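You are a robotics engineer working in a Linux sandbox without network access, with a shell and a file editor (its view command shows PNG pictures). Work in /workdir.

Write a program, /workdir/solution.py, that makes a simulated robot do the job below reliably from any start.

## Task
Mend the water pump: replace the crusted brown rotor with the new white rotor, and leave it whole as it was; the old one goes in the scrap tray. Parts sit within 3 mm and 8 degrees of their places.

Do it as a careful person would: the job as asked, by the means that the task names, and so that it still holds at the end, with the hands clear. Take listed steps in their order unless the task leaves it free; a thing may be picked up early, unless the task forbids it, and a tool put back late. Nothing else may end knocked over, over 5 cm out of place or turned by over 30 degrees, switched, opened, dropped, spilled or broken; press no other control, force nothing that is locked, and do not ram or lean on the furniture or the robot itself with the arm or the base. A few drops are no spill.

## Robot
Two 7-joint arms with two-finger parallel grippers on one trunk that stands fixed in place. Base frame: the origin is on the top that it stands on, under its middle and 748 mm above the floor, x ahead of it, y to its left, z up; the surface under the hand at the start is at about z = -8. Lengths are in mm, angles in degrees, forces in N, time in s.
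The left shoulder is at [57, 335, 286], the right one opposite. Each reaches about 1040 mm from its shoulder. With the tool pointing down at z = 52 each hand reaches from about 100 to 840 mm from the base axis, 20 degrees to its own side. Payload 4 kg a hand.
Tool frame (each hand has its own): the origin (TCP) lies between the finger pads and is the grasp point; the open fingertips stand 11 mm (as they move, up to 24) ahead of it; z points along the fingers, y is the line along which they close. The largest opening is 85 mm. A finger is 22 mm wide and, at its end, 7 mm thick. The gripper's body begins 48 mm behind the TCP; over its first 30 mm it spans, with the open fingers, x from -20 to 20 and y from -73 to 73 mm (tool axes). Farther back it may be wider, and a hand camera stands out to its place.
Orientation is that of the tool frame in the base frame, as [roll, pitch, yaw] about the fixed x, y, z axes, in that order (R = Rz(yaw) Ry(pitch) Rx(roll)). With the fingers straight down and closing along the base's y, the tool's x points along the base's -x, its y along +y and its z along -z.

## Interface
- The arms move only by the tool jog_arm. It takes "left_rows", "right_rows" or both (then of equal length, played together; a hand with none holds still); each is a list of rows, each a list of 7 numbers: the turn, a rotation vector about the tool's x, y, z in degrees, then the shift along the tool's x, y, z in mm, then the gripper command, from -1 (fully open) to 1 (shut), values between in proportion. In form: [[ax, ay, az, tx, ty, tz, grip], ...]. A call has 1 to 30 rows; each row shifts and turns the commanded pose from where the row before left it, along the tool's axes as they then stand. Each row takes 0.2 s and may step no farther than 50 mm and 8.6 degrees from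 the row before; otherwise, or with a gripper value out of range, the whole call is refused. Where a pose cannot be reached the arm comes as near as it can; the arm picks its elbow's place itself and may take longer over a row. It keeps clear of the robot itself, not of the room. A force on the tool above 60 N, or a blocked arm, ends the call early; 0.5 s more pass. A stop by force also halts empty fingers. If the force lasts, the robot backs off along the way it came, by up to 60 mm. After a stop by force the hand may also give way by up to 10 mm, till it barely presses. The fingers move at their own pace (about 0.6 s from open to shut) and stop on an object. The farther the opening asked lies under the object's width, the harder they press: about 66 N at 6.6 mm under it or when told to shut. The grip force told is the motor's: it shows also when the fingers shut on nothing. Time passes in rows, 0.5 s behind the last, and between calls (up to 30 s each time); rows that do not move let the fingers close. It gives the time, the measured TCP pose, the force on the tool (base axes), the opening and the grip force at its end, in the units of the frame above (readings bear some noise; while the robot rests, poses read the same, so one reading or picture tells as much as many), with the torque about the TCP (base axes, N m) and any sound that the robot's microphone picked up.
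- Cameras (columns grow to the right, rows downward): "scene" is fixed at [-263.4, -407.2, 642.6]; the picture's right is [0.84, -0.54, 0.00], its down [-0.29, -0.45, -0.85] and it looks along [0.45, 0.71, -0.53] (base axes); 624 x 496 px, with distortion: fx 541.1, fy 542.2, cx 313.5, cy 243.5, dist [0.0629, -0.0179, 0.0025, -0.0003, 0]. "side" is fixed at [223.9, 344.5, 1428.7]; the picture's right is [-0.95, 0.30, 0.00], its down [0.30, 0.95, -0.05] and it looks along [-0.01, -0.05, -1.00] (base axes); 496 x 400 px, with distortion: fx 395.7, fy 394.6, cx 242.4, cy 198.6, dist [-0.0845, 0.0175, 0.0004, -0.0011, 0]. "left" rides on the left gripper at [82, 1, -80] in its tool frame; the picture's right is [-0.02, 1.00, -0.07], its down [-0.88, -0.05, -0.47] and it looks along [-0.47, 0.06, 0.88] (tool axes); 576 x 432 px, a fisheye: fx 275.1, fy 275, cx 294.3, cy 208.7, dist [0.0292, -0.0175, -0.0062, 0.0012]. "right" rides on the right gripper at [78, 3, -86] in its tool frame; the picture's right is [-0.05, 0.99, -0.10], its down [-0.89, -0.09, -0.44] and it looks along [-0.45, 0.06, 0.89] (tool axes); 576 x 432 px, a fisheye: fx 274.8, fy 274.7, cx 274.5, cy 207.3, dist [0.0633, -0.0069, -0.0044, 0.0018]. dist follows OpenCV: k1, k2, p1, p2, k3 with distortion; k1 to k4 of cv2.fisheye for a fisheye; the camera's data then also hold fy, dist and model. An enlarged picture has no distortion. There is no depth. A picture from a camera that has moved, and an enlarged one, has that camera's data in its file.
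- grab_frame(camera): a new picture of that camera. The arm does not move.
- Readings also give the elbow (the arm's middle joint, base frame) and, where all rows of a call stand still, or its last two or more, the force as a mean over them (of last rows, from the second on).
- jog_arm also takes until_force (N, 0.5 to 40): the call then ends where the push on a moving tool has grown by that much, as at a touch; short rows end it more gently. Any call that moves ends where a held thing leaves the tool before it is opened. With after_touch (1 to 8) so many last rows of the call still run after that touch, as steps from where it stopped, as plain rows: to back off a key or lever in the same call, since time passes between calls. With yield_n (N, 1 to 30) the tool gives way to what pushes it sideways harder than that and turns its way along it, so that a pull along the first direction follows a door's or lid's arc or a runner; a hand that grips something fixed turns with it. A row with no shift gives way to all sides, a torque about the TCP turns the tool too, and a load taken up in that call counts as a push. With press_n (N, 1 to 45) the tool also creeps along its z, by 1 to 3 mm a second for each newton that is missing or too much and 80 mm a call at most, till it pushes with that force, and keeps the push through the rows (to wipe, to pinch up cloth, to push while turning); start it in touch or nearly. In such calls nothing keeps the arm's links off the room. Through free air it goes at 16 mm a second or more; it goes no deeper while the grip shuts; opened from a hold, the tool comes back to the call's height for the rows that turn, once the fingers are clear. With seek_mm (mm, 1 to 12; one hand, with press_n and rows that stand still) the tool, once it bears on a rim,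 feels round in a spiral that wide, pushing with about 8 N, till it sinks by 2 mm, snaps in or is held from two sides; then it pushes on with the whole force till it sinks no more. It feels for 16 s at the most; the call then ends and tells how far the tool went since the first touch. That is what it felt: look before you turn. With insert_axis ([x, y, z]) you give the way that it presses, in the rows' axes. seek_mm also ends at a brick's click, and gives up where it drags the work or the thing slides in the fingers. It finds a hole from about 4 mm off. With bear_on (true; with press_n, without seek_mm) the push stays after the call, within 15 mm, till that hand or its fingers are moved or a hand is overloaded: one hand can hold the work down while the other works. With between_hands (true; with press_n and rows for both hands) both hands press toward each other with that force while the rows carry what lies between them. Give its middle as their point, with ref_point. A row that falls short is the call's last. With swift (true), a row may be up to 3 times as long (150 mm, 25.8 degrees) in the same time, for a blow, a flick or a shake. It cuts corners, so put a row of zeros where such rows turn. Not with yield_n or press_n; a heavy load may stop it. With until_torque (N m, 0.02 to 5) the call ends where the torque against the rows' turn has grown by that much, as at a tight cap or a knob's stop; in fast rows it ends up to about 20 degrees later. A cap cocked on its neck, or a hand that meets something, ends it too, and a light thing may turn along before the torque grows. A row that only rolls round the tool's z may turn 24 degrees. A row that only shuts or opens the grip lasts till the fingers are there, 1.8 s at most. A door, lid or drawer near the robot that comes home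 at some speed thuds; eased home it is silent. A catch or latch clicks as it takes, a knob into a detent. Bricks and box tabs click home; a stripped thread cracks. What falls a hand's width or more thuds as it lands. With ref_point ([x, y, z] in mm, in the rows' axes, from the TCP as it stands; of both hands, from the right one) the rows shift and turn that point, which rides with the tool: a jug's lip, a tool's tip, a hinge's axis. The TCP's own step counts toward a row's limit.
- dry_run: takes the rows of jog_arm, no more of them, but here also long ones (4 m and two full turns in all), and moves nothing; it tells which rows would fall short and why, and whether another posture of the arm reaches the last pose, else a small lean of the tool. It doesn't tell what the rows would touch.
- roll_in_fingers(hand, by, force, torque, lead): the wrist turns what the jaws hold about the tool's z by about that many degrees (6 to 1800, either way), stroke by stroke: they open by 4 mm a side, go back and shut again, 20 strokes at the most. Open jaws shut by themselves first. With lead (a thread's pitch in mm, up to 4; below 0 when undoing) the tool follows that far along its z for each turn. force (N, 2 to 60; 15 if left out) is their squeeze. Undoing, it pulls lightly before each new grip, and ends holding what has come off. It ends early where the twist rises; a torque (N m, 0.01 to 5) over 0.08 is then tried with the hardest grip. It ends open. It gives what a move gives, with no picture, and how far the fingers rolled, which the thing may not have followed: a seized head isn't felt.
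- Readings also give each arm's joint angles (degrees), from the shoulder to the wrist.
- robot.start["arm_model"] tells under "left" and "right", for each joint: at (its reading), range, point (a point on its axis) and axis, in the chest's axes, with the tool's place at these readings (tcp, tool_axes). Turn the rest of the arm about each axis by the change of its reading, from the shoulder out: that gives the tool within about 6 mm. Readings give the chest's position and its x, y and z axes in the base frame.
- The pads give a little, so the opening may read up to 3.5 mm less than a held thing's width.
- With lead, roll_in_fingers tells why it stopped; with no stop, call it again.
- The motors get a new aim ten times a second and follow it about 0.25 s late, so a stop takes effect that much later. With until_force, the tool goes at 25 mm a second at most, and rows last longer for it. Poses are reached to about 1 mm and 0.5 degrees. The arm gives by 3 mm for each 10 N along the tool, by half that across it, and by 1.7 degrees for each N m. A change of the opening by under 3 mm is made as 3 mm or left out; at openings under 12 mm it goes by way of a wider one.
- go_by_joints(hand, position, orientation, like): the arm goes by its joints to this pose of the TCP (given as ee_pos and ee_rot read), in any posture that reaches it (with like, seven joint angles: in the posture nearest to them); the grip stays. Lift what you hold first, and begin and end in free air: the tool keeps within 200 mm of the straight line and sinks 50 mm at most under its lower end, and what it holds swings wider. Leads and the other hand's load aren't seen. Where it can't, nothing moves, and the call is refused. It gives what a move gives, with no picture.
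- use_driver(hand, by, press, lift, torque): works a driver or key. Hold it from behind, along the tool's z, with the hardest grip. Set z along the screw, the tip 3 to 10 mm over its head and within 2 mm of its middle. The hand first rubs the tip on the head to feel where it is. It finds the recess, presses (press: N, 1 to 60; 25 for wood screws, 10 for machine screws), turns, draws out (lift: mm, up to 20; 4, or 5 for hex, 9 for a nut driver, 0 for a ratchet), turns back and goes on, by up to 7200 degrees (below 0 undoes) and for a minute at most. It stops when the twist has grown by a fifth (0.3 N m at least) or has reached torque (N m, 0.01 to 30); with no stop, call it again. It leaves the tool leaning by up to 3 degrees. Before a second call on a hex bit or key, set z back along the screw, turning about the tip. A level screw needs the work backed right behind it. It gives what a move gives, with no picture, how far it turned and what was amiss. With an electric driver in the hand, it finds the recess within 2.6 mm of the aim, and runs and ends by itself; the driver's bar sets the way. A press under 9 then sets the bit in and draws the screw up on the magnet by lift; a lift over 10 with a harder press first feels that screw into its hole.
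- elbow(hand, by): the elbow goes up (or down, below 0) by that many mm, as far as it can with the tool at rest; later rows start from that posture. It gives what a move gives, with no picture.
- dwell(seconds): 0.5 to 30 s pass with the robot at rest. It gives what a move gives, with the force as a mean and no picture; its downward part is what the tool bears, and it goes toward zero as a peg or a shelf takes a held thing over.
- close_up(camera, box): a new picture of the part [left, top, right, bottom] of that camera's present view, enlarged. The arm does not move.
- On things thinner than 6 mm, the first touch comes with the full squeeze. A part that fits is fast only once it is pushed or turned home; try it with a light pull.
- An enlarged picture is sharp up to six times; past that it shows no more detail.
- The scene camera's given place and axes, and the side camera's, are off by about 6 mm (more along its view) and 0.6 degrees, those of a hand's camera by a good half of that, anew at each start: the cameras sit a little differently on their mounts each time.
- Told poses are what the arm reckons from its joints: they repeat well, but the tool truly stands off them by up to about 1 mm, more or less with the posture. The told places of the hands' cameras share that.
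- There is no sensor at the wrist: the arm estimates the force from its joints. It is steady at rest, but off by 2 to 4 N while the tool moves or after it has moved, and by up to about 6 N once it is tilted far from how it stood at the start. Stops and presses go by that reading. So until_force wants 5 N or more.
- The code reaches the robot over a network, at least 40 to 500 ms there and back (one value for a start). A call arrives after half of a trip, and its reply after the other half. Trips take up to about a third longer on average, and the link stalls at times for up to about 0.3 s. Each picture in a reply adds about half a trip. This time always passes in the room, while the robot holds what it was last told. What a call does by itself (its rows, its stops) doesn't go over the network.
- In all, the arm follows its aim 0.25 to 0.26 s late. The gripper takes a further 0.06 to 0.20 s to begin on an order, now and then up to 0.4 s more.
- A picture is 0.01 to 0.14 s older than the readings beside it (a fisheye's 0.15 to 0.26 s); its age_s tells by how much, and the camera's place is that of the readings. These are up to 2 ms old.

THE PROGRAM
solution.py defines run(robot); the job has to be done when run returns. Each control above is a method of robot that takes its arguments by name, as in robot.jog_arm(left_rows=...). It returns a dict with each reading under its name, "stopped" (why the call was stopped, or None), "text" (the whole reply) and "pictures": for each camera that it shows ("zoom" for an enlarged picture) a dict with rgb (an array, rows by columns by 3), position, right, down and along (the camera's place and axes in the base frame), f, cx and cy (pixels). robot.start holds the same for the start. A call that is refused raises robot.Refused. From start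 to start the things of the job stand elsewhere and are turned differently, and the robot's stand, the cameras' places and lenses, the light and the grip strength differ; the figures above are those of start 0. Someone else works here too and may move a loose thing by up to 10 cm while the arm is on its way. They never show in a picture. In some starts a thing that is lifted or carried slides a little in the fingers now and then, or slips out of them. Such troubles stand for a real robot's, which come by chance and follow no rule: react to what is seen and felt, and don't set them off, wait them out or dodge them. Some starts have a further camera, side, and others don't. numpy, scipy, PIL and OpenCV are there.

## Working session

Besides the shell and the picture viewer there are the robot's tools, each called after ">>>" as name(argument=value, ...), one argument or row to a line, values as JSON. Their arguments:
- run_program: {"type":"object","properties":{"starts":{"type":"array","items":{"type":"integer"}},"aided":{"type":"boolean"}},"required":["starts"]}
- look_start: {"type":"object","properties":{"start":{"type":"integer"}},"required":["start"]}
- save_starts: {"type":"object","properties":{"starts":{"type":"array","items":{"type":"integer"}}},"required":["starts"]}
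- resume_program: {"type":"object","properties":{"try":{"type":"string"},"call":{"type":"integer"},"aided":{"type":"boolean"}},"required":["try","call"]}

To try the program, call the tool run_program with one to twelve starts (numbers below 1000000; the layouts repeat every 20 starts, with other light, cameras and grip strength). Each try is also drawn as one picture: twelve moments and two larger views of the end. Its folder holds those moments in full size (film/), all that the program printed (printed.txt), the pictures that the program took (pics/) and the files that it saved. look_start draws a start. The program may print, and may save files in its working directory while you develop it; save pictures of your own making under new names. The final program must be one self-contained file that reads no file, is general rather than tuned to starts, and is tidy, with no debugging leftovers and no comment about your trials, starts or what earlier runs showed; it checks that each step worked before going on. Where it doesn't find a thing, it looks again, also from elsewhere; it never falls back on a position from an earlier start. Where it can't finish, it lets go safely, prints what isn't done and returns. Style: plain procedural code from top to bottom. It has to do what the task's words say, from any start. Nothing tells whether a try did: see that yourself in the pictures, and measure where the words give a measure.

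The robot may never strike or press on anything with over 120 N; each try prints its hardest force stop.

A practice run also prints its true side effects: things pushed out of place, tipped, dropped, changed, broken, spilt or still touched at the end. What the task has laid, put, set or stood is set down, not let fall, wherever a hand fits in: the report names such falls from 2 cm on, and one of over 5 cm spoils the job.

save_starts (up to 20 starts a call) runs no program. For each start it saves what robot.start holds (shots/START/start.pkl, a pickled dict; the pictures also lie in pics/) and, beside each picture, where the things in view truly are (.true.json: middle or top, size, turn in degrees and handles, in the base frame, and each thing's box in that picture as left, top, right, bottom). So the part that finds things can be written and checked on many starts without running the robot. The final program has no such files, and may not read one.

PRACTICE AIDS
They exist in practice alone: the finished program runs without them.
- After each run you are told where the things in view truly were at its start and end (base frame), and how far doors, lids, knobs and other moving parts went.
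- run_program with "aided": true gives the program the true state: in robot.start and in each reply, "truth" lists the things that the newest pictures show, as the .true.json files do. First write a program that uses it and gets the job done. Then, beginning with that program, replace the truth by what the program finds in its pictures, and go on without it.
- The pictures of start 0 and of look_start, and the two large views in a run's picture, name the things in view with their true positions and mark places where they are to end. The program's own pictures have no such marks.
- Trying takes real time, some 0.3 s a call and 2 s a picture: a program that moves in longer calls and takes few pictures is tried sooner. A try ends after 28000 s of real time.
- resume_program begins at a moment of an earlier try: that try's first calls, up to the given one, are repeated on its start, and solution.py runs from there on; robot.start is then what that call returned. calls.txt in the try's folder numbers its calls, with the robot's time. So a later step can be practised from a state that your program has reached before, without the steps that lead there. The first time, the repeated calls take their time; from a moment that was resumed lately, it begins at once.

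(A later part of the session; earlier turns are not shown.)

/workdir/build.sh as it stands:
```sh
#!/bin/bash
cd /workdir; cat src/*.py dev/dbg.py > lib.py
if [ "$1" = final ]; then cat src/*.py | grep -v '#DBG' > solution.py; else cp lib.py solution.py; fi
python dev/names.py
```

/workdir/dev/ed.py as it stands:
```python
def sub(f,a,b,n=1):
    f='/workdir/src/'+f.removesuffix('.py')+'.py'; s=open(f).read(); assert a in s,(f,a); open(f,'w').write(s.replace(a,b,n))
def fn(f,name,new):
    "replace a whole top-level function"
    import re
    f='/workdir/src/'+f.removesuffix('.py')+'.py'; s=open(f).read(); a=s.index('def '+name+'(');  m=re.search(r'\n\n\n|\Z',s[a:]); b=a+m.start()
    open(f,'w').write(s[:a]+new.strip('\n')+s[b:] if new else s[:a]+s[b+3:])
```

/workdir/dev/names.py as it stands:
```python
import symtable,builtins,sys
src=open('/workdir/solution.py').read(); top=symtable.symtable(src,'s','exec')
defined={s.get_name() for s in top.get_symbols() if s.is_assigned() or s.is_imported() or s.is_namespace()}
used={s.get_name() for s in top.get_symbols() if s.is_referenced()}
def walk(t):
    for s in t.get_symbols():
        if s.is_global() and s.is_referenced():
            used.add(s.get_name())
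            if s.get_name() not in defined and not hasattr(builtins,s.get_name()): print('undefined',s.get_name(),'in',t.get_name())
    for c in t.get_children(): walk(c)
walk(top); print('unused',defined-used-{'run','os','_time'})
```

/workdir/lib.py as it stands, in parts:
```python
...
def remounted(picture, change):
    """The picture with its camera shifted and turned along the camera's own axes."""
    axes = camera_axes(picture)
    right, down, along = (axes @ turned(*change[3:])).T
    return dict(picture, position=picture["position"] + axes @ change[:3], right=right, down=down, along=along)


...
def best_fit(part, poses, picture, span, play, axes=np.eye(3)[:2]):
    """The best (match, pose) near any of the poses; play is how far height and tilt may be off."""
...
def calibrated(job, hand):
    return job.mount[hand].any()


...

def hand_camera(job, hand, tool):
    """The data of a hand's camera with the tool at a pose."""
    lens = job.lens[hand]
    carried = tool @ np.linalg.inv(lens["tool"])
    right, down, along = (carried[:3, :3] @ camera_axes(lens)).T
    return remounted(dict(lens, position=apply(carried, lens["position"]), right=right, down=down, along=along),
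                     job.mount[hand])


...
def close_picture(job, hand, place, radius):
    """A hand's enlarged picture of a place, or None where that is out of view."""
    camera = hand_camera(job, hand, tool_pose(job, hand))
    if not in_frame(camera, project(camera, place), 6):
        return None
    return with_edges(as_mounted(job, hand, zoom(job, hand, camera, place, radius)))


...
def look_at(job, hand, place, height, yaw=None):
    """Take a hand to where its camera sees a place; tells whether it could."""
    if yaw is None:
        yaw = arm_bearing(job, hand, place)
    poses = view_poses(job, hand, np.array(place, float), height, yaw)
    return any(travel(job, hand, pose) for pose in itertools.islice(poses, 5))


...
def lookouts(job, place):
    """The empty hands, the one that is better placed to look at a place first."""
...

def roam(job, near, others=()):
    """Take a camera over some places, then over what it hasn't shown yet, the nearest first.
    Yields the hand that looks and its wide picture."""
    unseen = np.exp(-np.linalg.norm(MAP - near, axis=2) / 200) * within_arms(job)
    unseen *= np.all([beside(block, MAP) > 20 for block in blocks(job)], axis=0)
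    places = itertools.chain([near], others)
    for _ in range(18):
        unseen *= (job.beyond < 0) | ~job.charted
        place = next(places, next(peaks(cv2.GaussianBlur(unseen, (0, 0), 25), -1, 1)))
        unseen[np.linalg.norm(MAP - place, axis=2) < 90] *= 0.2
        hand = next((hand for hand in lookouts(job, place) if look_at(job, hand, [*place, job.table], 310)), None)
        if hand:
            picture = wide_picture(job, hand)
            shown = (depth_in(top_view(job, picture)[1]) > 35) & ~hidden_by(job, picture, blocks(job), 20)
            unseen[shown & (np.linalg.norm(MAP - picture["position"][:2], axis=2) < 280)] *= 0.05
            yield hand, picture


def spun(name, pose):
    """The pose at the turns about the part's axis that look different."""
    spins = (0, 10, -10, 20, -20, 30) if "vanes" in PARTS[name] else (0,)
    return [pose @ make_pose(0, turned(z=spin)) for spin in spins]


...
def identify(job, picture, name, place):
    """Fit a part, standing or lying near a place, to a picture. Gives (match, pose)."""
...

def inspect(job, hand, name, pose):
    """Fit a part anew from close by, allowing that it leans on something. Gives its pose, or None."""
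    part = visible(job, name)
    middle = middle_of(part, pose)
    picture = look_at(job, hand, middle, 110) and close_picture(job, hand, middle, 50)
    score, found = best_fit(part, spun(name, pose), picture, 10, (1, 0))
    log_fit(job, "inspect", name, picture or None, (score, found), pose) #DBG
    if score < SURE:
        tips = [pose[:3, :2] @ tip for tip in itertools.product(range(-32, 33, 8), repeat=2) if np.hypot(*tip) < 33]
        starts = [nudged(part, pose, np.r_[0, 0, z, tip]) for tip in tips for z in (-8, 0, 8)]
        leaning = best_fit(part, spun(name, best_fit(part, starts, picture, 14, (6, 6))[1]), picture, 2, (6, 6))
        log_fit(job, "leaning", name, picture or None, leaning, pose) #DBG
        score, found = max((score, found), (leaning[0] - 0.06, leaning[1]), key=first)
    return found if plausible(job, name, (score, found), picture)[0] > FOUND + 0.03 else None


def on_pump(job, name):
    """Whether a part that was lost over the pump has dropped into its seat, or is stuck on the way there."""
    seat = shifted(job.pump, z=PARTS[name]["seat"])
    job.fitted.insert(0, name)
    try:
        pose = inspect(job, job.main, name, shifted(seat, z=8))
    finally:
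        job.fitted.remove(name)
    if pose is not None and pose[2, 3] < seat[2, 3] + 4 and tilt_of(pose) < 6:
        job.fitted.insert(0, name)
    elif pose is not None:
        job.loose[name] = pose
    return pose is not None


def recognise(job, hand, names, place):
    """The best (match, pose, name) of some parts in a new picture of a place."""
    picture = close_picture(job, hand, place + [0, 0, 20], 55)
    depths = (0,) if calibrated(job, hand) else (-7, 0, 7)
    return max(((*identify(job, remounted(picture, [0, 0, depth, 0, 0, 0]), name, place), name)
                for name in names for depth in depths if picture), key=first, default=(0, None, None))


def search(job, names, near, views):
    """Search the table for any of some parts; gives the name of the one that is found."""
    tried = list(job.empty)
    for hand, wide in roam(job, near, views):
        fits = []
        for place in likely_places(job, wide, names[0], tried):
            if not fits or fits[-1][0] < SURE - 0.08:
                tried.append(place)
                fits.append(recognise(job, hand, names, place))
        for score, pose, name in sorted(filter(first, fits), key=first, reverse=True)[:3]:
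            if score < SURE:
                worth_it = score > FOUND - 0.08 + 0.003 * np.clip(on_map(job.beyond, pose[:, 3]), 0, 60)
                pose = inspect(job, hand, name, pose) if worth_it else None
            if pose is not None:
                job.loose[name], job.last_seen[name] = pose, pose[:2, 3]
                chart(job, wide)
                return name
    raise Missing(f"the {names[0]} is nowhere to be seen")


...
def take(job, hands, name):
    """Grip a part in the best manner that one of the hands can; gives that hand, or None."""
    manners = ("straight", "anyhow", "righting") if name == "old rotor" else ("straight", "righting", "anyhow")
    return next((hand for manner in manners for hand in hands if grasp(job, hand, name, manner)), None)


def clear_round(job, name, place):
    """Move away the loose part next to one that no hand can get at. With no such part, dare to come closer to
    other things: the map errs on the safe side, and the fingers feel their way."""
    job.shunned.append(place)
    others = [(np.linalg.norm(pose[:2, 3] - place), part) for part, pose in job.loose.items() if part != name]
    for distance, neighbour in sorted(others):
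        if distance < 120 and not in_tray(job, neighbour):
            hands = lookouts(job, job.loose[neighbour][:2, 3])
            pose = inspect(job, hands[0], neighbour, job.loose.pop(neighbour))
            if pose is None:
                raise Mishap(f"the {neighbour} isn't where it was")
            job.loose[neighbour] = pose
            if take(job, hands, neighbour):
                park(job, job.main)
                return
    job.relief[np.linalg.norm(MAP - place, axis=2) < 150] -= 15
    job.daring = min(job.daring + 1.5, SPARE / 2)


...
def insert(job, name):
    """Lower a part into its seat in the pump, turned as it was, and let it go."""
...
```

View /workdir/runs/035_start271/film.png

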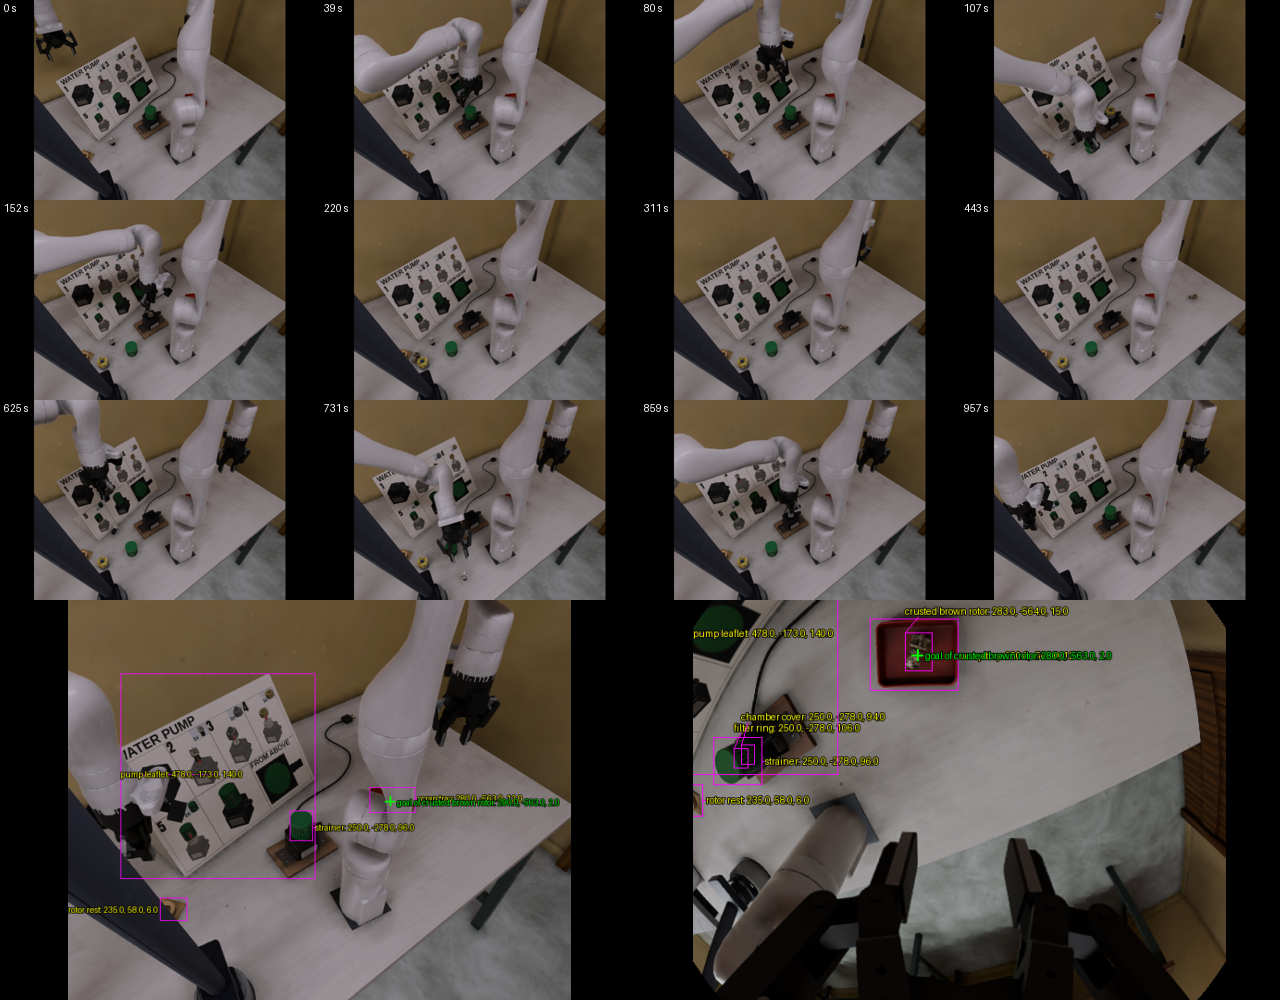

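>>> run_program(
  starts=[274,275,277,278,279,280,281,282,283,284,285,286],
)

```text
start 274: the program ran to its end; ended at 448 s after 292 calls; force stops 0; side effects: none; picture: runs/037_start274/film.png
truly, at the start (base frame, mm): new white rotor middle [16.0, 144.0, 18.0], turned 104.0 degrees; filter ring middle [241.0, -169.0, 102.0], turned -54.0 degrees; chamber cover middle [241.0, -169.0, 90.0], turned -54.0 degrees; strainer middle [241.0, -169.0, 92.0], turned -54.0 degrees; pump scrap top [353.0, -383.0, -2.0], turned -77.0 degrees; pump leaflet middle [531.0, -63.0, 127.0], turned -46.0 degrees; scrap tray middle [353.0, -383.0, 8.0], turned -77.0 degrees
truly, at the end (base frame, mm): 
The pump is mended and the old rotor is in the scrap tray.
calls 292 t 448.0 | mishaps

start 275: the program ran to its end; ended at 393 s after 230 calls; force stops 0; side effects: none; picture: runs/037_start275/film.png
truly, at the start (base frame, mm): new white rotor middle [140.0, 222.0, 19.0], turned 31.0 degrees; strainer middle [239.0, 26.0, 93.0], turned -76.0 degrees; pump scrap top [255.0, -273.0, -2.0], turned -67.0 degrees; pump leaflet middle [528.0, 37.0, 133.0], turned -66.0 degrees; scrap tray middle [255.0, -273.0, 8.0], turned -67.0 degrees
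truly, at the end (base frame, mm): new white rotor middle [239.0, 26.0, 69.0], turned 108.0 degrees; filter ring middle [239.0, 26.0, 103.0], turned -76.0 degrees; chamber cover middle [239.0, 26.0, 91.0], turned -76.0 degrees; strainer middle [239.0, 26.0, 93.0], turned -76.0 degrees; crusted brown rotor middle [251.0, -274.0, 22.0], turned 139.0 degrees; pump scrap top [255.0, -273.0, -2.0], turned -67.0 degrees; scrap tray middle [255.0, -273.0, 8.0], turned -67.0 degrees; rotor rest middle [168.0, 338.0, 3.0], turned -91.0 degrees; pump leaflet middle [528.0, 37.0, 133.0], turned -66.0 degrees
The pump is mended and the old rotor is in the scrap tray.
calls 230 t 392.6 | mishaps

start 277: the program ran to its end; ended at 1736 s after 618 calls; force stops 0; side effects: none; picture: runs/037_start277/film.png
truly, at the start (base frame, mm): 
truly, at the end (base frame, mm): 
The pump is mended and the old rotor is in the scrap tray.
calls 618 t 1735.7 | mishaps 145:new rotor L 441:new rotor L

start 278: the program ran to its end; ended at 284 s after 202 calls; force stops 0; side effects: none; picture: runs/037_start278/film.png
truly, at the start (base frame, mm): 
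truly, at the end (base frame, mm): 
The pump is mended and the old rotor is in the scrap tray.
calls 202 t 283.9 | mishaps 170:strainer isn't where it was

start 279: the program ran to its end; ended at 287 s after 198 calls; force stops 0; side effects: none; picture: runs/037_start279/film.png
truly, at the start (base frame, mm): 
truly, at the end (base frame, mm): 
The pump is mended and the old rotor is in the scrap tray.
calls 198 t 286.4 | mishaps

start 280: the program ran to its end; ended at 449 s after 253 calls; force stops 0; side effects: none; picture: runs/037_start280/film.png
truly, at the start (base frame, mm): new white rotor middle [86.0, 566.0, 16.0], turned 37.0 degrees; filter ring middle [244.0, 227.0, 100.0], turned -83.0 degrees; chamber cover middle [244.0, 227.0, 88.0], turned -83.0 degrees; strainer middle [244.0, 227.0, 90.0], turned -83.0 degrees; pump scrap top [319.0, -64.0, -4.0], turned -98.0 degrees; scrap tray middle [319.0, -64.0, 5.0], turned -98.0 degrees; pump leaflet middle [556.0, 346.0, 130.0], turned -78.0 degrees; rotor rest middle [243.0, 513.0, 0.0], turned -77.0 degrees
truly, at the end (base frame, mm): new white rotor middle [245.0, 227.0, 66.0], turned -84.0 degrees; filter ring middle [244.0, 228.0, 100.0], turned -83.0 degrees; chamber cover middle [244.0, 227.0, 88.0], turned -83.0 degrees; strainer middle [244.0, 227.0, 90.0], turned -83.0 degrees; crusted brown rotor middle [320.0, -62.0, 20.0], turned -140.0 degrees; pump scrap top [319.0, -64.0, -4.0], turned -98.0 degrees; rotor rest middle [243.0, 513.0, 0.0], turned -77.0 degrees; scrap tray middle [319.0, -64.0, 5.0], turned -98.0 degrees
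The pump is mended and the old rotor is in the scrap tray.
calls 253 t 448.4 | mishaps

start 281: the program ran to its end; ended at 317 s after 218 calls; force stops 0; side effects: none; picture: runs/037_start281/film.png
truly, at the start (base frame, mm): new white rotor middle [165.0, 297.0, 21.0], turned -136.0 degrees; filter ring middle [274.0, 106.0, 105.0], turned -101.0 degrees; chamber cover middle [274.0, 106.0, 93.0], turned -101.0 degrees; strainer middle [274.0, 106.0, 95.0], turned -101.0 degrees; pump scrap top [122.0, -123.0, 1.0], turned -71.0 degrees; pump leaflet middle [545.0, 52.0, 126.0], turned -99.0 degrees; rotor rest middle [347.0, 389.0, 5.0], turned -103.0 degrees; scrap tray middle [122.0, -123.0, 11.0], turned -71.0 degrees
truly, at the end (base frame, mm): new white rotor middle [274.0, 107.0, 71.0], turned -39.0 degrees; filter ring middle [273.0, 106.0, 105.0], turned -102.0 degrees; chamber cover middle [274.0, 106.0, 93.0], turned -102.0 degrees; strainer middle [274.0, 106.0, 95.0], turned -102.0 degrees; crusted brown rotor middle [118.0, -128.0, 25.0], turned -100.0 degrees; pump scrap top [122.0, -123.0, 1.0], turned -71.0 degrees; rotor rest middle [347.0, 389.0, 5.0], turned -103.0 degrees; scrap tray middle [122.0, -123.0, 11.0], turned -71.0 degrees
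The pump is mended and the old rotor is in the scrap tray.
calls 218 t 316.5 | mishaps

start 282: the program ran to its end; ended at 381 s after 203 calls; force stops 0; side effects: none; picture: runs/037_start282/film.png
truly, at the start (base frame, mm): new white rotor middle [188.0, 296.0, 22.0], turned 156.0 degrees; filter ring middle [209.0, 118.0, 106.0], turned -89.0 degrees; chamber cover middle [209.0, 118.0, 94.0], turned -89.0 degrees; strainer middle [209.0, 118.0, 96.0], turned -89.0 degrees; pump scrap top [206.0, -155.0, 2.0], turned -78.0 degrees; pump leaflet middle [496.0, 53.0, 131.0], turned -82.0 degrees; scrap tray middle [206.0, -155.0, 13.0], turned -78.0 degrees; rotor rest middle [224.0, 459.0, 6.0], turned -89.0 degrees
truly, at the end (base frame, mm): new white rotor middle [209.0, 118.0, 72.0], turned -147.0 degrees; filter ring middle [209.0, 118.0, 106.0], turned -90.0 degrees; chamber cover middle [209.0, 118.0, 94.0], turned -90.0 degrees; strainer middle [209.0, 118.0, 96.0], turned -89.0 degrees; crusted brown rotor middle [205.0, -158.0, 26.0], turned -120.0 degrees; pump scrap top [206.0, -155.0, 2.0], turned -78.0 degrees; rotor rest middle [224.0, 459.0, 6.0], turned -89.0 degrees; scrap tray middle [206.0, -155.0, 13.0], turned -78.0 degrees; pump leaflet middle [496.0, 53.0, 131.0], turned -82.0 degrees
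The pump is mended and the old rotor is in the scrap tray.
calls 203 t 380.0 | mishaps

start 283: the program ran to its end; ended at 416 s after 224 calls; force stops 0; side effects: none; picture: runs/037_start283/film.png
truly, at the start (base frame, mm): new white rotor middle [247.0, 204.0, 17.0], turned 140.0 degrees; filter ring middle [211.0, 98.0, 101.0], turned -97.0 degrees; chamber cover middle [211.0, 98.0, 89.0], turned -97.0 degrees; strainer middle [211.0, 98.0, 91.0], turned -97.0 degrees; pump scrap top [220.0, -134.0, -3.0], turned -78.0 degrees; pump leaflet middle [494.0, 125.0, 137.0], turned -90.0 degrees; scrap tray middle [220.0, -134.0, 6.0], turned -78.0 degrees
truly, at the end (base frame, mm): new white rotor middle [210.0, 98.0, 67.0], turned 144.0 degrees; filter ring middle [210.0, 98.0, 101.0], turned -95.0 degrees; chamber cover middle [211.0, 98.0, 89.0], turned -95.0 degrees; strainer middle [211.0, 98.0, 91.0], turned -97.0 degrees; crusted brown rotor middle [220.0, -131.0, 21.0], turned -180.0 degrees; pump scrap top [220.0, -134.0, -3.0], turned -78.0 degrees; rotor rest middle [197.0, 427.0, 1.0], turned -126.0 degrees; scrap tray middle [220.0, -134.0, 6.0], turned -78.0 degrees; pump leaflet middle [494.0, 125.0, 137.0], turned -90.0 degrees
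The pump is mended and the old rotor is in the scrap tray.
calls 224 t 414.7 | mishaps

start 284: the program ran to its end; ended at 293 s after 202 calls; force stops 0; side effects: none; picture: runs/037_start284/film.png
truly, at the start (base frame, mm): new white rotor middle [260.0, 73.0, 15.0], turned -145.0 degrees; filter ring middle [254.0, -65.0, 99.0], turned -75.0 degrees; chamber cover middle [254.0, -65.0, 87.0], turned -75.0 degrees; strainer middle [254.0, -65.0, 89.0], turned -75.0 degrees; pump scrap top [204.0, -301.0, -6.0], turned -105.0 degrees; pump leaflet middle [550.0, -61.0, 128.0], turned -60.0 degrees; scrap tray middle [204.0, -301.0, 4.0], turned -105.0 degrees
truly, at the end (base frame, mm): new white rotor middle [254.0, -66.0, 65.0], turned -132.0 degrees; filter ring middle [255.0, -65.0, 99.0], turned -76.0 degrees; chamber cover middle [254.0, -65.0, 87.0], turned -76.0 degrees; strainer middle [254.0, -65.0, 89.0], turned -76.0 degrees; crusted brown rotor middle [207.0, -303.0, 18.0], turned -80.0 degrees; pump scrap top [204.0, -301.0, -6.0], turned -105.0 degrees; scrap tray middle [204.0, -301.0, 4.0], turned -105.0 degrees; pump leaflet middle [550.0, -61.0, 128.0], turned -60.0 degrees
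The pump is mended and the old rotor is in the scrap tray.
calls 202 t 293.2 | mishaps

start 285: the program ran to its end; ended at 289 s after 191 calls; force stops 0; side effects: none; picture: runs/037_start285/film.png
truly, at the start (base frame, mm): new white rotor middle [153.0, 148.0, 21.0], turned -27.0 degrees; filter ring middle [220.0, 191.0, 105.0], turned -79.0 degrees; chamber cover middle [220.0, 191.0, 93.0], turned -79.0 degrees; strainer middle [220.0, 191.0, 95.0], turned -79.0 degrees; pump scrap top [173.0, -35.0, 1.0], turned -48.0 degrees; pump leaflet middle [476.0, 222.0, 139.0], turned -69.0 degrees; scrap tray middle [173.0, -35.0, 11.0], turned -48.0 degrees; rotor rest middle [102.0, 484.0, 5.0], turned -132.0 degrees
truly, at the end (base frame, mm): new white rotor middle [220.0, 190.0, 71.0], turned 41.0 degrees; filter ring middle [219.0, 191.0, 105.0], turned -79.0 degrees; chamber cover middle [220.0, 191.0, 93.0], turned -79.0 degrees; strainer middle [220.0, 191.0, 95.0], turned -79.0 degrees; crusted brown rotor middle [173.0, -32.0, 25.0], turned -119.0 degrees; pump scrap top [173.0, -35.0, 1.0], turned -48.0 degrees; scrap tray middle [173.0, -35.0, 11.0], turned -48.0 degrees; pump leaflet middle [476.0, 222.0, 139.0], turned -69.0 degrees; rotor rest middle [102.0, 484.0, 5.0], turned -132.0 degrees
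The pump is mended and the old rotor is in the scrap tray.
calls 191 t 288.6 | mishaps

start 286: the program ran to its end; ended at 718 s after 399 calls; force stops 0; side effects: none; picture: runs/037_start286/film.png
truly, at the start (base frame, mm): 
truly, at the end (base frame, mm): new white rotor middle [224.0, 120.0, 66.0], turned -27.0 degrees; filter ring middle [223.0, 120.0, 100.0], turned -88.0 degrees; chamber cover middle [223.0, 120.0, 88.0], turned -88.0 degrees; strainer middle [223.0, 120.0, 90.0], turned -33.0 degrees; crusted brown rotor middle [208.0, -207.0, 20.0], turned -140.0 degrees; pump scrap top [206.0, -206.0, -4.0], turned -108.0 degrees; scrap tray middle [206.0, -206.0, 5.0], turned -108.0 degrees
The pump is mended and the old rotor is in the scrap tray.
calls 399 t 717.5 | mishaps 191:strainer L
```

```bash
cd /workdir && cat > dev/ends.py <<'EOF'
import sys,cv2,numpy as np
ims=[cv2.imread(f'/workdir/runs/{r}/film.png')[600:,60:1230] for r in sys.argv[1:]]
for im,r in zip(ims,sys.argv[1:]): cv2.putText(im,r[-3:],(520,30),0,1,(0,255,255),2)
cv2.imwrite('/workdir/pics/m.png',cv2.resize(np.vstack(ims),None,fx=.8,fy=.8,interpolation=cv2.INTER_AREA))
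EOF
python dev/ends.py 037_start274 037_start277 037_start278 037_start279; ./L 037_start277 140 470 150 | grep -E "MISHAP|spots|inspect|leaning|sight|calib|left the" | head -70
```

```text
145   . jog l t220 20 <315.6 295.0 160.4 y-25 t179.8> g13.3 q3=-17 q7=13 e19 stopped in row 6 (left hand): the held thing left the tool
145 MISHAP the new rotor left the fingers
154 fit31 inspect new rotor 0.00 <146.0 453.4 0.4 y123 t80.0> d [0.0 0.0 0.0]
154 fit32 leaning new rotor 0.00 <154.7 463.5 -10.1 y129 t73.7> d [8.8 10.1 -10.5]
312 fit144 inspect new rotor 0.00 <477.7 374.5 36.2 y173 t154.0> d [0.0 0.0 0.0]
312 fit145 leaning new rotor 0.00 <475.2 362.3 22.7 y170 t132.3> d [-2.5 -12.2 -13.4]
401 fit188 sight new rotor 0.92 <147.5 452.8 2.1 y121 t80.7> d [-2.1 0.6 0.0]
406 fit189 sight new rotor 0.73 <145.5 453.9 2.1 y121 t80.7> d [-2.0 1.1 0.0]
418 fit191 sight new rotor 0.85 <373.8 -178.4 27.2 y-16 t0.2> d [10.9 -4.4 -0.0]
432 fit193 sight new rotor 0.91 <362.3 -173.5 -8.5 y-16 t0.0> d [0.3 0.5 0.0]
435 fit194 sight new rotor 0.90 <361.5 -174.1 -8.5 y-16 t0.0> d [-0.7 -0.6 0.0]
441   . jog r t1340 15 <288.5 178.7 151.0 y82 t179.5> g13.6 q3=-12 q7=10 e38 stopped in row 13 (right hand): the held thing left the tool
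441 MISHAP the new rotor left the fingers
446 fit196 inspect new rotor 0.26 <291.8 203.6 49.5 y-94 t0.0> d [6.5 7.1 0.1]
446 fit197 leaning new rotor 0.31 <276.4 190.1 60.9 y-67 t36.3> d [-9.0 -6.4 11.4]
```

View /workdir/pics/m.png

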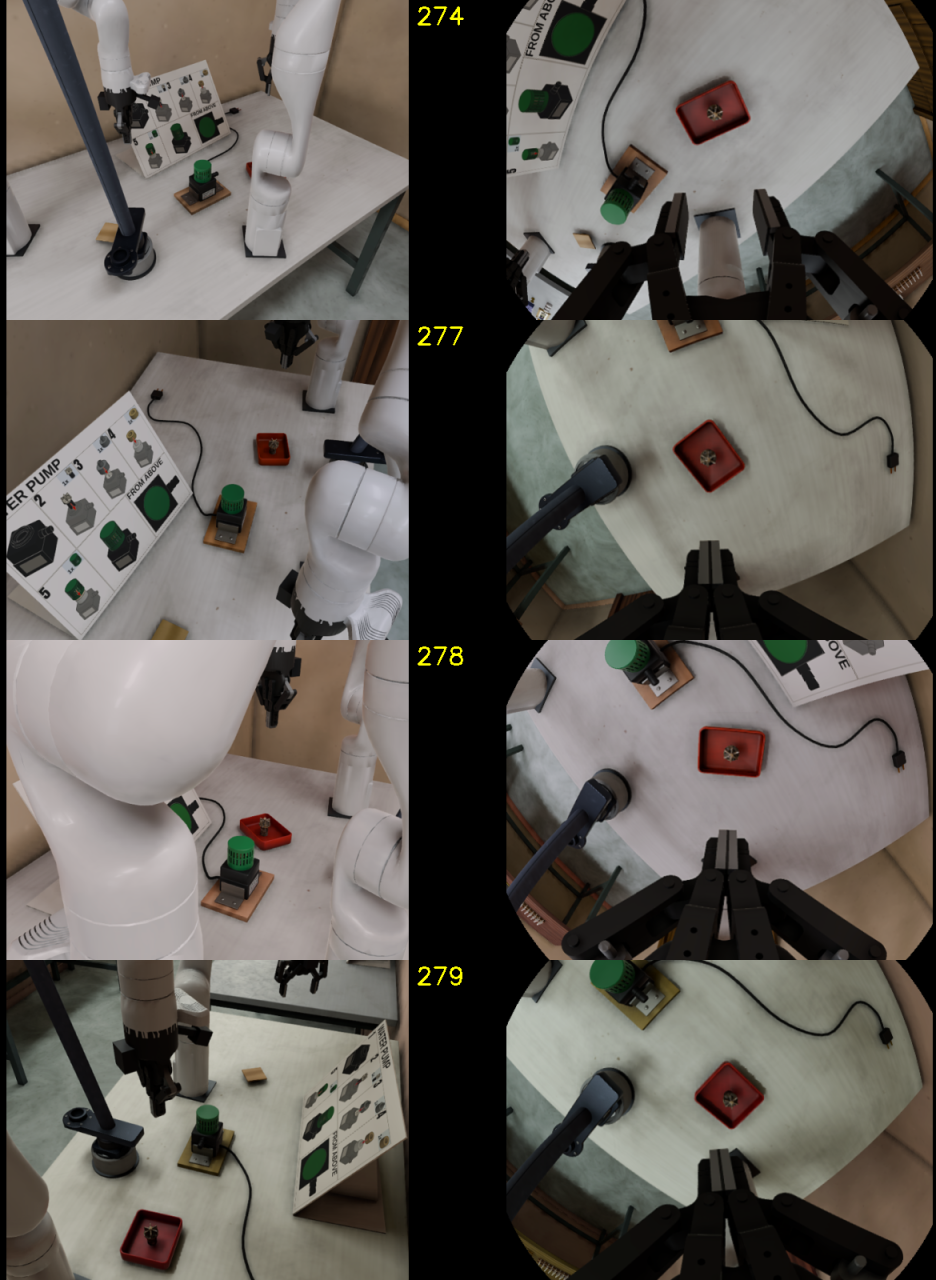

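```bash
cd /workdir && ./L 037_start277 145 160 210 | grep -v -E "spots"; ./L 037_start277 385 402 170 | grep -v -E "spots|scores"
```

```text
145   . jog l t220 20 <315.6 295.0 160.4 y-25 t179.8> g13.3 q3=-17 q7=13 e19 stopped in row 6 (left hand): the held thing left the tool
145 MISHAP the new rotor left the fingers
145 STEP close_pump
146   . jog l t222 7 <315.6 295.2 216.2 y-25 t179.8> g13.3 q3=-16 q7=17 e6 
147   . go_ l t225 0 <174.2 529.1 219.8 y43 t179.7> g13.3 q3=8 q7=18 e9 
149   . jog l t228 7 <230.3 625.1 220.2 y43 t179.5> g13.3 q3=2 q7=17 e3 
150   . go_ r t233 0 <138.4 -113.9 219.7 y68 t180.0> g43.5 q3=-2 q7=-2 e4 
152   . jog r t237 17 <275.1 251.2 302.1 y67 t179.8> g43.5 q3=3 q7=-1 e2 
154 fit30 identify new rotor 0.79 <146.0 453.4 0.4 y123 t80.0> d [5.7 -19.2 9.0]
154 fit31 inspect new rotor 0.00 <146.0 453.4 0.4 y123 t80.0> d [0.0 0.0 0.0]
154 fit32 leaning new rotor 0.00 <154.7 463.5 -10.1 y129 t73.7> d [8.8 10.1 -10.5]
156   . jog r t246 7 <255.0 122.2 301.9 y66 t179.9> g43.5 q3=2 q7=0 e2 

387   . jog l t1242 5 <289.8 330.2 219.5 y24 t179.9> g13.3 q3=5 q7=-24 e8 
388   . go_ l t1245 0 <252.9 454.8 220.1 y29 t179.8> g13.3 q3=2 q7=4 e6 
390   . jog l t1247 7 <285.3 473.4 301.5 y29 t179.7> g13.3 q3=2 q7=3 e7 
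392 fit187 identify new rotor 0.83 <149.6 452.2 2.1 y126 t80.7> d [2.0 -32.7 10.6]
394   . jog l t1253 7 <253.5 454.2 219.5 y30 t179.7> g13.3 q3=2 q7=2 e6 
395   . go_ l t1255 0 <148.5 542.3 220.0 y74 t179.8> g13.3 q3=4 q7=-7 e7 
397   . jog l t1257 6 <139.8 519.1 220.3 y95 t161.6> g13.3 q3=9 q7=-15 e1 
398   . jog l t1259 6 <128.6 490.3 219.7 y120 t139.8> g13.3 q3=16 q7=-12 e21 
399   . jog l t1261 6 <128.3 490.1 76.7 y120 t139.8> g13.3 q3=14 q7=2 e39 
400   . jog l t1262 1 <128.3 490.1 76.8 y120 t139.9> g43.2 q3=14 q7=2 e40 
401 fit188 sight new rotor 0.92 <147.5 452.8 2.1 y121 t80.7> d [-2.1 0.6 0.0]
402   . jog l t1264 2 <124.3 491.3 77.8 y119 t139.5> g43.2 q3=14 q7=4 e39 
```

```bash
cd /workdir && cat > /tmp/e.py <<'EOF'
import sys; sys.path.insert(0,'/workdir/dev')
from ed import *
sub('f_pics','''def hand_camera(''','''def mountings(job, hand, picture):
    """A picture, if there is one, with its camera at each place where it may sit."""
    depths = (0,) if calibrated(job, hand) else (-7, 0, 7)
    return [remounted(picture, [0, 0, depth, 0, 0, 0]) for depth in depths if picture]


def hand_camera(''')
fn('h_find','recognise','''
def recognise(job, hand, names, place):
    """The best (match, pose, name) of some parts in a new picture of a place."""
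    pictures = mountings(job, hand, close_picture(job, hand, place + [0, 0, 20], 55))
    return max(((*identify(job, picture, name, place), name) for name in names for picture in pictures),
               key=first, default=(0, None, None))
''')
sub('h_find','def inspect(job, hand, name, pose):','def inspect(job, name, pose):')
sub('h_find','''    picture = look_at(job, hand, middle, 110) and close_picture(job, hand, middle, 50)
    score, found = best_fit(part, spun(name, pose), picture, 10, (1, 0))
''','''    hand = send_lookout(job, middle, 110) or send_lookout(job, middle, 200)
    pictures = hand and mountings(job, hand, close_picture(job, hand, middle, 50))
    if not pictures:
        return None
    fits = [(*best_fit(part, spun(name, pose), picture, 10, (1, 0)), picture) for picture in pictures]
    score, found, picture = max(fits, key=first)
''')
sub('h_find','''def roam(''','''def send_lookout(job, place, height):
    """Take an empty hand to where its camera sees a place; gives that hand, or None."""
    return next((hand for hand in lookouts(job, place[:2]) if look_at(job, hand, place, height)), None)


def roam(''')
sub('h_find','hand = next((hand for hand in lookouts(job, place) if look_at(job, hand, [*place, job.table], 310)), None)','hand = send_lookout(job, np.r_[place, job.table], 310)')
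sub('h_find','inspect(job, job.main, name, shifted','inspect(job, name, shifted')
sub('h_find','inspect(job, hand, name, pose) if','inspect(job, name, pose) if')
sub('i_task','''            hands = lookouts(job, job.loose[neighbour][:2, 3])
            pose = inspect(job, hands[0], neighbour, job.loose.pop(neighbour))''','''            pose = inspect(job, neighbour, job.loose.pop(neighbour))''')
sub('i_task','if take(job, hands, neighbour):','if take(job, lookouts(job, pose[:2, 3]), neighbour):')
EOF
python /tmp/e.py && ./build.sh && awk 'length>120' src/*.py | grep -v DBG; grep -n "inspect(" src/*.py; cp -r src src_037
```

```text
unused set()
src/h_find.py:297:def inspect(job, name, pose):
src/h_find.py:322:        pose = inspect(job, name, shifted(seat, z=8))
src/h_find.py:351:                pose = inspect(job, name, pose) if worth_it else None
src/i_task.py:272:            pose = inspect(job, neighbour, job.loose.pop(neighbour))
```

>>> run_program(
  starts=[287,288,289,290,291,292,293,294,295,296,297,300],
)

```text
start 287: the program ran to its end; ended at 325 s after 213 calls; force stops 0; side effects: none; picture: runs/038_start287/film.png
truly, at the start (base frame, mm): new white rotor middle [190.0, 245.0, 19.0], turned -93.0 degrees; filter ring middle [199.0, 104.0, 103.0], turned -90.0 degrees; chamber cover middle [199.0, 104.0, 91.0], turned -90.0 degrees; strainer middle [199.0, 104.0, 93.0], turned -90.0 degrees; pump scrap top [231.0, -178.0, -1.0], turned -73.0 degrees; pump leaflet middle [514.0, 63.0, 125.0], turned -80.0 degrees; scrap tray middle [231.0, -178.0, 10.0], turned -73.0 degrees
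truly, at the end (base frame, mm): new white rotor middle [199.0, 105.0, 69.0], turned -90.0 degrees; filter ring middle [198.0, 104.0, 103.0], turned -89.0 degrees; chamber cover middle [199.0, 104.0, 91.0], turned -89.0 degrees; strainer middle [199.0, 104.0, 93.0], turned -89.0 degrees; crusted brown rotor middle [225.0, -181.0, 23.0], turned -140.0 degrees; pump scrap top [231.0, -178.0, -1.0], turned -73.0 degrees; scrap tray middle [231.0, -178.0, 10.0], turned -73.0 degrees; rotor rest middle [180.0, 352.0, 3.0], turned -105.0 degrees; pump leaflet middle [514.0, 63.0, 125.0], turned -80.0 degrees
The pump is mended and the old rotor is in the scrap tray.
calls 213 t 324.4 | mishaps

start 288: the program ran to its end; ended at 396 s after 225 calls; force stops 0; side effects: none; picture: runs/038_start288/film.png
truly, at the start (base frame, mm): new white rotor middle [148.0, 251.0, 22.0], turned 31.0 degrees; filter ring middle [212.0, 263.0, 106.0], turned -82.0 degrees; chamber cover middle [212.0, 263.0, 94.0], turned -82.0 degrees; strainer middle [212.0, 263.0, 96.0], turned -82.0 degrees; pump scrap top [136.0, -65.0, 1.0], turned -122.0 degrees; pump leaflet middle [448.0, 355.0, 140.0], turned -74.0 degrees; scrap tray middle [136.0, -65.0, 11.0], turned -122.0 degrees
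truly, at the end (base frame, mm): new white rotor middle [211.0, 263.0, 72.0], turned 99.0 degrees; filter ring middle [212.0, 263.0, 106.0], turned -81.0 degrees; chamber cover middle [212.0, 263.0, 94.0], turned -81.0 degrees; strainer middle [212.0, 263.0, 96.0], turned -81.0 degrees; crusted brown rotor middle [134.0, -64.0, 25.0], turned -80.0 degrees; pump scrap top [136.0, -65.0, 1.0], turned -122.0 degrees; rotor rest middle [112.0, 583.0, 6.0], turned -42.0 degrees; scrap tray middle [136.0, -65.0, 11.0], turned -122.0 degrees
The pump is mended and the old rotor is in the scrap tray.
calls 225 t 395.4 | mishaps 127:new rotor doesn't show between fingers

start 289: the program ran to its end; ended at 358 s after 232 calls; force stops 0; side effects: none; picture: runs/038_start289/film.png
truly, at the start (base frame, mm): new white rotor middle [261.0, 63.0, 16.0], turned 61.0 degrees; filter ring middle [167.0, -94.0, 101.0], turned -77.0 degrees; chamber cover middle [167.0, -94.0, 89.0], turned -77.0 degrees; strainer middle [167.0, -94.0, 91.0], turned -77.0 degrees; pump scrap top [243.0, -393.0, -4.0], turned -135.0 degrees; pump leaflet middle [482.0, -113.0, 133.0], turned -70.0 degrees; scrap tray middle [243.0, -393.0, 6.0], turned -135.0 degrees
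truly, at the end (base frame, mm): 
The pump is mended and the old rotor is in the scrap tray.
calls 232 t 357.2 | mishaps

start 290: the program ran to its end; ended at 342 s after 224 calls; force stops 0; side effects: none; picture: runs/038_start290/film.png
truly, at the start (base frame, mm): new white rotor middle [151.0, 269.0, 20.0], turned 102.0 degrees; filter ring middle [201.0, 130.0, 105.0], turned -78.0 degrees; chamber cover middle [201.0, 130.0, 93.0], turned -78.0 degrees; strainer middle [201.0, 130.0, 95.0], turned -78.0 degrees; pump scrap top [193.0, -214.0, 1.0], turned -50.0 degrees; pump leaflet middle [475.0, 229.0, 138.0], turned -80.0 degrees; scrap tray middle [193.0, -214.0, 11.0], turned -50.0 degrees; rotor rest middle [164.0, 473.0, 4.0], turned -98.0 degrees
truly, at the end (base frame, mm): new white rotor middle [201.0, 130.0, 70.0], turned 102.0 degrees; filter ring middle [201.0, 130.0, 105.0], turned -77.0 degrees; chamber cover middle [201.0, 130.0, 93.0], turned -77.0 degrees; strainer middle [201.0, 130.0, 95.0], turned -77.0 degrees; crusted brown rotor middle [190.0, -212.0, 25.0], turned -140.0 degrees; pump scrap top [193.0, -214.0, 1.0], turned -50.0 degrees; rotor rest middle [164.0, 473.0, 4.0], turned -98.0 degrees; scrap tray middle [193.0, -214.0, 11.0], turned -50.0 degrees
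The pump is mended and the old rotor is in the scrap tray.
calls 224 t 341.9 | mishaps

start 291: the program ran to its end; ended at 502 s after 259 calls; force stops 0; side effects: none; picture: runs/038_start291/film.png
truly, at the start (base frame, mm): new white rotor middle [235.0, -76.0, 22.0], turned 156.0 degrees; filter ring middle [250.0, -278.0, 106.0], turned -81.0 degrees; chamber cover middle [250.0, -278.0, 94.0], turned -81.0 degrees; strainer middle [250.0, -278.0, 96.0], turned -81.0 degrees; pump scrap top [279.0, -564.0, 2.0], turned -108.0 degrees; pump leaflet middle [465.0, -182.0, 140.0], turned -65.0 degrees; scrap tray middle [279.0, -564.0, 12.0], turned -108.0 degrees; rotor rest middle [226.0, 55.0, 6.0], turned -137.0 degrees
truly, at the end (base frame, mm): new white rotor middle [250.0, -277.0, 72.0], turned -138.0 degrees; filter ring middle [250.0, -278.0, 106.0], turned -81.0 degrees; chamber cover middle [250.0, -278.0, 94.0], turned -81.0 degrees; strainer middle [250.0, -278.0, 96.0], turned -82.0 degrees; crusted brown rotor middle [282.0, -566.0, 26.0], turned -100.0 degrees; pump scrap top [279.0, -564.0, 2.0], turned -108.0 degrees; rotor rest middle [226.0, 55.0, 6.0], turned -137.0 degrees; scrap tray middle [279.0, -564.0, 12.0], turned -108.0 degrees; pump leaflet middle [465.0, -182.0, 140.0], turned -65.0 degrees
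The pump is mended and the old rotor is in the scrap tray.
calls 259 t 501.3 | mishaps

start 292: the program ran to its end; ended at 381 s after 221 calls; force stops 0; side effects: none; picture: runs/038_start292/film.png
truly, at the start (base frame, mm): new white rotor middle [113.0, 168.0, 16.0], turned 178.0 degrees; filter ring middle [185.0, 130.0, 100.0], turned -76.0 degrees; chamber cover middle [185.0, 130.0, 88.0], turned -76.0 degrees; strainer middle [185.0, 130.0, 90.0], turned -76.0 degrees; pump scrap top [256.0, -206.0, -4.0], turned -85.0 degrees; pump leaflet middle [492.0, 253.0, 124.0], turned -80.0 degrees; scrap tray middle [256.0, -206.0, 5.0], turned -85.0 degrees
truly, at the end (base frame, mm): new white rotor middle [186.0, 130.0, 66.0], turned -132.0 degrees; filter ring middle [185.0, 130.0, 100.0], turned -75.0 degrees; chamber cover middle [185.0, 130.0, 88.0], turned -75.0 degrees; strainer middle [185.0, 130.0, 90.0], turned -76.0 degrees; crusted brown rotor middle [259.0, -209.0, 20.0], turned -80.0 degrees; pump scrap top [256.0, -206.0, -4.0], turned -85.0 degrees; rotor rest middle [59.0, 483.0, 0.0], turned -126.0 degrees; scrap tray middle [256.0, -206.0, 5.0], turned -85.0 degrees
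The pump is mended and the old rotor is in the scrap tray.
calls 221 t 380.1 | mishaps

start 293: the program ran to its end; ended at 377 s after 226 calls; force stops 0; side effects: none; picture: runs/038_start293/film.png
truly, at the start (base frame, mm): new white rotor middle [85.0, 223.0, 21.0], turned 78.0 degrees; filter ring middle [165.0, 140.0, 106.0], turned -76.0 degrees; chamber cover middle [165.0, 140.0, 94.0], turned -76.0 degrees; strainer middle [165.0, 140.0, 96.0], turned -76.0 degrees; pump scrap top [182.0, -52.0, 1.0], turned -90.0 degrees; pump leaflet middle [410.0, 312.0, 124.0], turned -61.0 degrees; scrap tray middle [182.0, -52.0, 11.0], turned -90.0 degrees
truly, at the end (base frame, mm): new white rotor middle [165.0, 140.0, 71.0], turned -136.0 degrees; filter ring middle [165.0, 140.0, 106.0], turned -77.0 degrees; chamber cover middle [165.0, 140.0, 94.0], turned -77.0 degrees; strainer middle [165.0, 140.0, 96.0], turned -76.0 degrees; crusted brown rotor middle [184.0, -49.0, 25.0], turned -120.0 degrees; pump scrap top [182.0, -52.0, 1.0], turned -90.0 degrees; rotor rest middle [114.0, 490.0, 5.0], turned -127.0 degrees; scrap tray middle [182.0, -52.0, 11.0], turned -90.0 degrees; pump leaflet middle [410.0, 312.0, 124.0], turned -61.0 degrees
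The pump is mended and the old rotor is in the scrap tray.
calls 226 t 376.5 | mishaps

start 294: the program ran to its end; ended at 686 s after 328 calls; force stops 0; side effects: none; picture: runs/038_start294/film.png
truly, at the start (base frame, mm): new white rotor middle [16.0, 144.0, 18.0], turned 104.0 degrees; filter ring middle [241.0, -169.0, 102.0], turned -54.0 degrees; chamber cover middle [241.0, -169.0, 90.0], turned -54.0 degrees; strainer middle [241.0, -169.0, 92.0], turned -54.0 degrees; pump scrap top [353.0, -383.0, -2.0], turned -77.0 degrees; pump leaflet middle [531.0, -63.0, 127.0], turned -46.0 degrees; scrap tray middle [353.0, -383.0, 8.0], turned -77.0 degrees
truly, at the end (base frame, mm): 
The pump is mended and the old rotor is in the scrap tray.
calls 328 t 685.6 | mishaps

start 295: the program ran to its end; ended at 355 s after 232 calls; force stops 0; side effects: none; picture: runs/038_start295/film.png
truly, at the start (base frame, mm): new white rotor middle [140.0, 222.0, 19.0], turned 31.0 degrees; filter ring middle [239.0, 26.0, 103.0], turned -76.0 degrees; chamber cover middle [239.0, 26.0, 91.0], turned -76.0 degrees; strainer middle [239.0, 26.0, 93.0], turned -76.0 degrees; pump scrap top [255.0, -273.0, -2.0], turned -67.0 degrees; pump leaflet middle [528.0, 37.0, 133.0], turned -66.0 degrees; scrap tray middle [255.0, -273.0, 8.0], turned -67.0 degrees
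truly, at the end (base frame, mm): new white rotor middle [239.0, 26.0, 69.0], turned 108.0 degrees; filter ring middle [239.0, 26.0, 103.0], turned -75.0 degrees; chamber cover middle [239.0, 26.0, 91.0], turned -75.0 degrees; strainer middle [239.0, 26.0, 93.0], turned -76.0 degrees; crusted brown rotor middle [253.0, -273.0, 22.0], turned -100.0 degrees; pump scrap top [255.0, -273.0, -2.0], turned -67.0 degrees; scrap tray middle [255.0, -273.0, 8.0], turned -67.0 degrees; rotor rest middle [168.0, 338.0, 3.0], turned -91.0 degrees; pump leaflet middle [528.0, 37.0, 133.0], turned -66.0 degrees
The pump is mended and the old rotor is in the scrap tray.
calls 232 t 355.0 | mishaps 64:a pose was out of reach

start 296: the program ran to its end; ended at 650 s after 316 calls; force stops 0; side effects: none; picture: runs/038_start296/film.png
truly, at the start (base frame, mm): new white rotor middle [296.0, 255.0, 21.0], turned -148.0 degrees; filter ring middle [194.0, 90.0, 105.0], turned -89.0 degrees; chamber cover middle [194.0, 90.0, 93.0], turned -89.0 degrees; strainer middle [194.0, 90.0, 95.0], turned -89.0 degrees; pump scrap top [102.0, -174.0, 1.0], turned -104.0 degrees; pump leaflet middle [538.0, 127.0, 120.0], turned -89.0 degrees; rotor rest middle [212.0, 428.0, 5.0], turned -74.0 degrees
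truly, at the end (base frame, mm): new white rotor middle [193.0, 90.0, 71.0], turned -147.0 degrees; filter ring middle [194.0, 90.0, 105.0], turned -86.0 degrees; chamber cover middle [194.0, 90.0, 93.0], turned -92.0 degrees; strainer middle [194.0, 90.0, 95.0], turned -90.0 degrees; crusted brown rotor middle [103.0, -175.0, 14.0], turned -45.0 degrees; pump scrap top [102.0, -174.0, 1.0], turned -104.0 degrees; scrap tray middle [102.0, -174.0, 11.0], turned -104.0 degrees
The pump is mended and the old rotor is in the scrap tray.
calls 316 t 649.5 | mishaps 142:old rotor isn't where it seemed to be

start 297: the program ran to its end; ended at 510 s after 290 calls; force stops 0; side effects: none; picture: runs/038_start297/film.png
truly, at the start (base frame, mm): 
truly, at the end (base frame, mm): 
The pump is mended and the old rotor is in the scrap tray.
calls 290 t 510.1 | mishaps 162:new rotor isn't where it was

start 300: the program ran to its end; ended at 540 s after 316 calls; force stops 0; side effects: none; picture: runs/038_start300/film.png
truly, at the start (base frame, mm): new white rotor middle [86.0, 566.0, 16.0], turned 37.0 degrees; filter ring middle [244.0, 227.0, 100.0], turned -83.0 degrees; chamber cover middle [244.0, 227.0, 88.0], turned -83.0 degrees; strainer middle [244.0, 227.0, 90.0], turned -83.0 degrees; pump scrap top [319.0, -64.0, -4.0], turned -98.0 degrees; scrap tray middle [319.0, -64.0, 5.0], turned -98.0 degrees; rotor rest middle [243.0, 513.0, 0.0], turned -77.0 degrees; pump leaflet middle [556.0, 346.0, 130.0], turned -78.0 degrees
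truly, at the end (base frame, mm): new white rotor middle [244.0, 227.0, 66.0], turned -22.0 degrees; filter ring middle [244.0, 227.0, 100.0], turned -84.0 degrees; chamber cover middle [244.0, 227.0, 88.0], turned -89.0 degrees; strainer middle [244.0, 227.0, 90.0], turned -87.0 degrees; crusted brown rotor middle [321.0, -61.0, 20.0], turned -120.0 degrees; pump scrap top [319.0, -64.0, -4.0], turned -98.0 degrees; rotor rest middle [243.0, 513.0, 0.0], turned -77.0 degrees; scrap tray middle [319.0, -64.0, 5.0], turned -98.0 degrees
The pump is mended and the old rotor is in the scrap tray.
calls 316 t 539.6 | mishaps 194:new rotor doesn't show between fingers 198:new rotor isn't where it was
```

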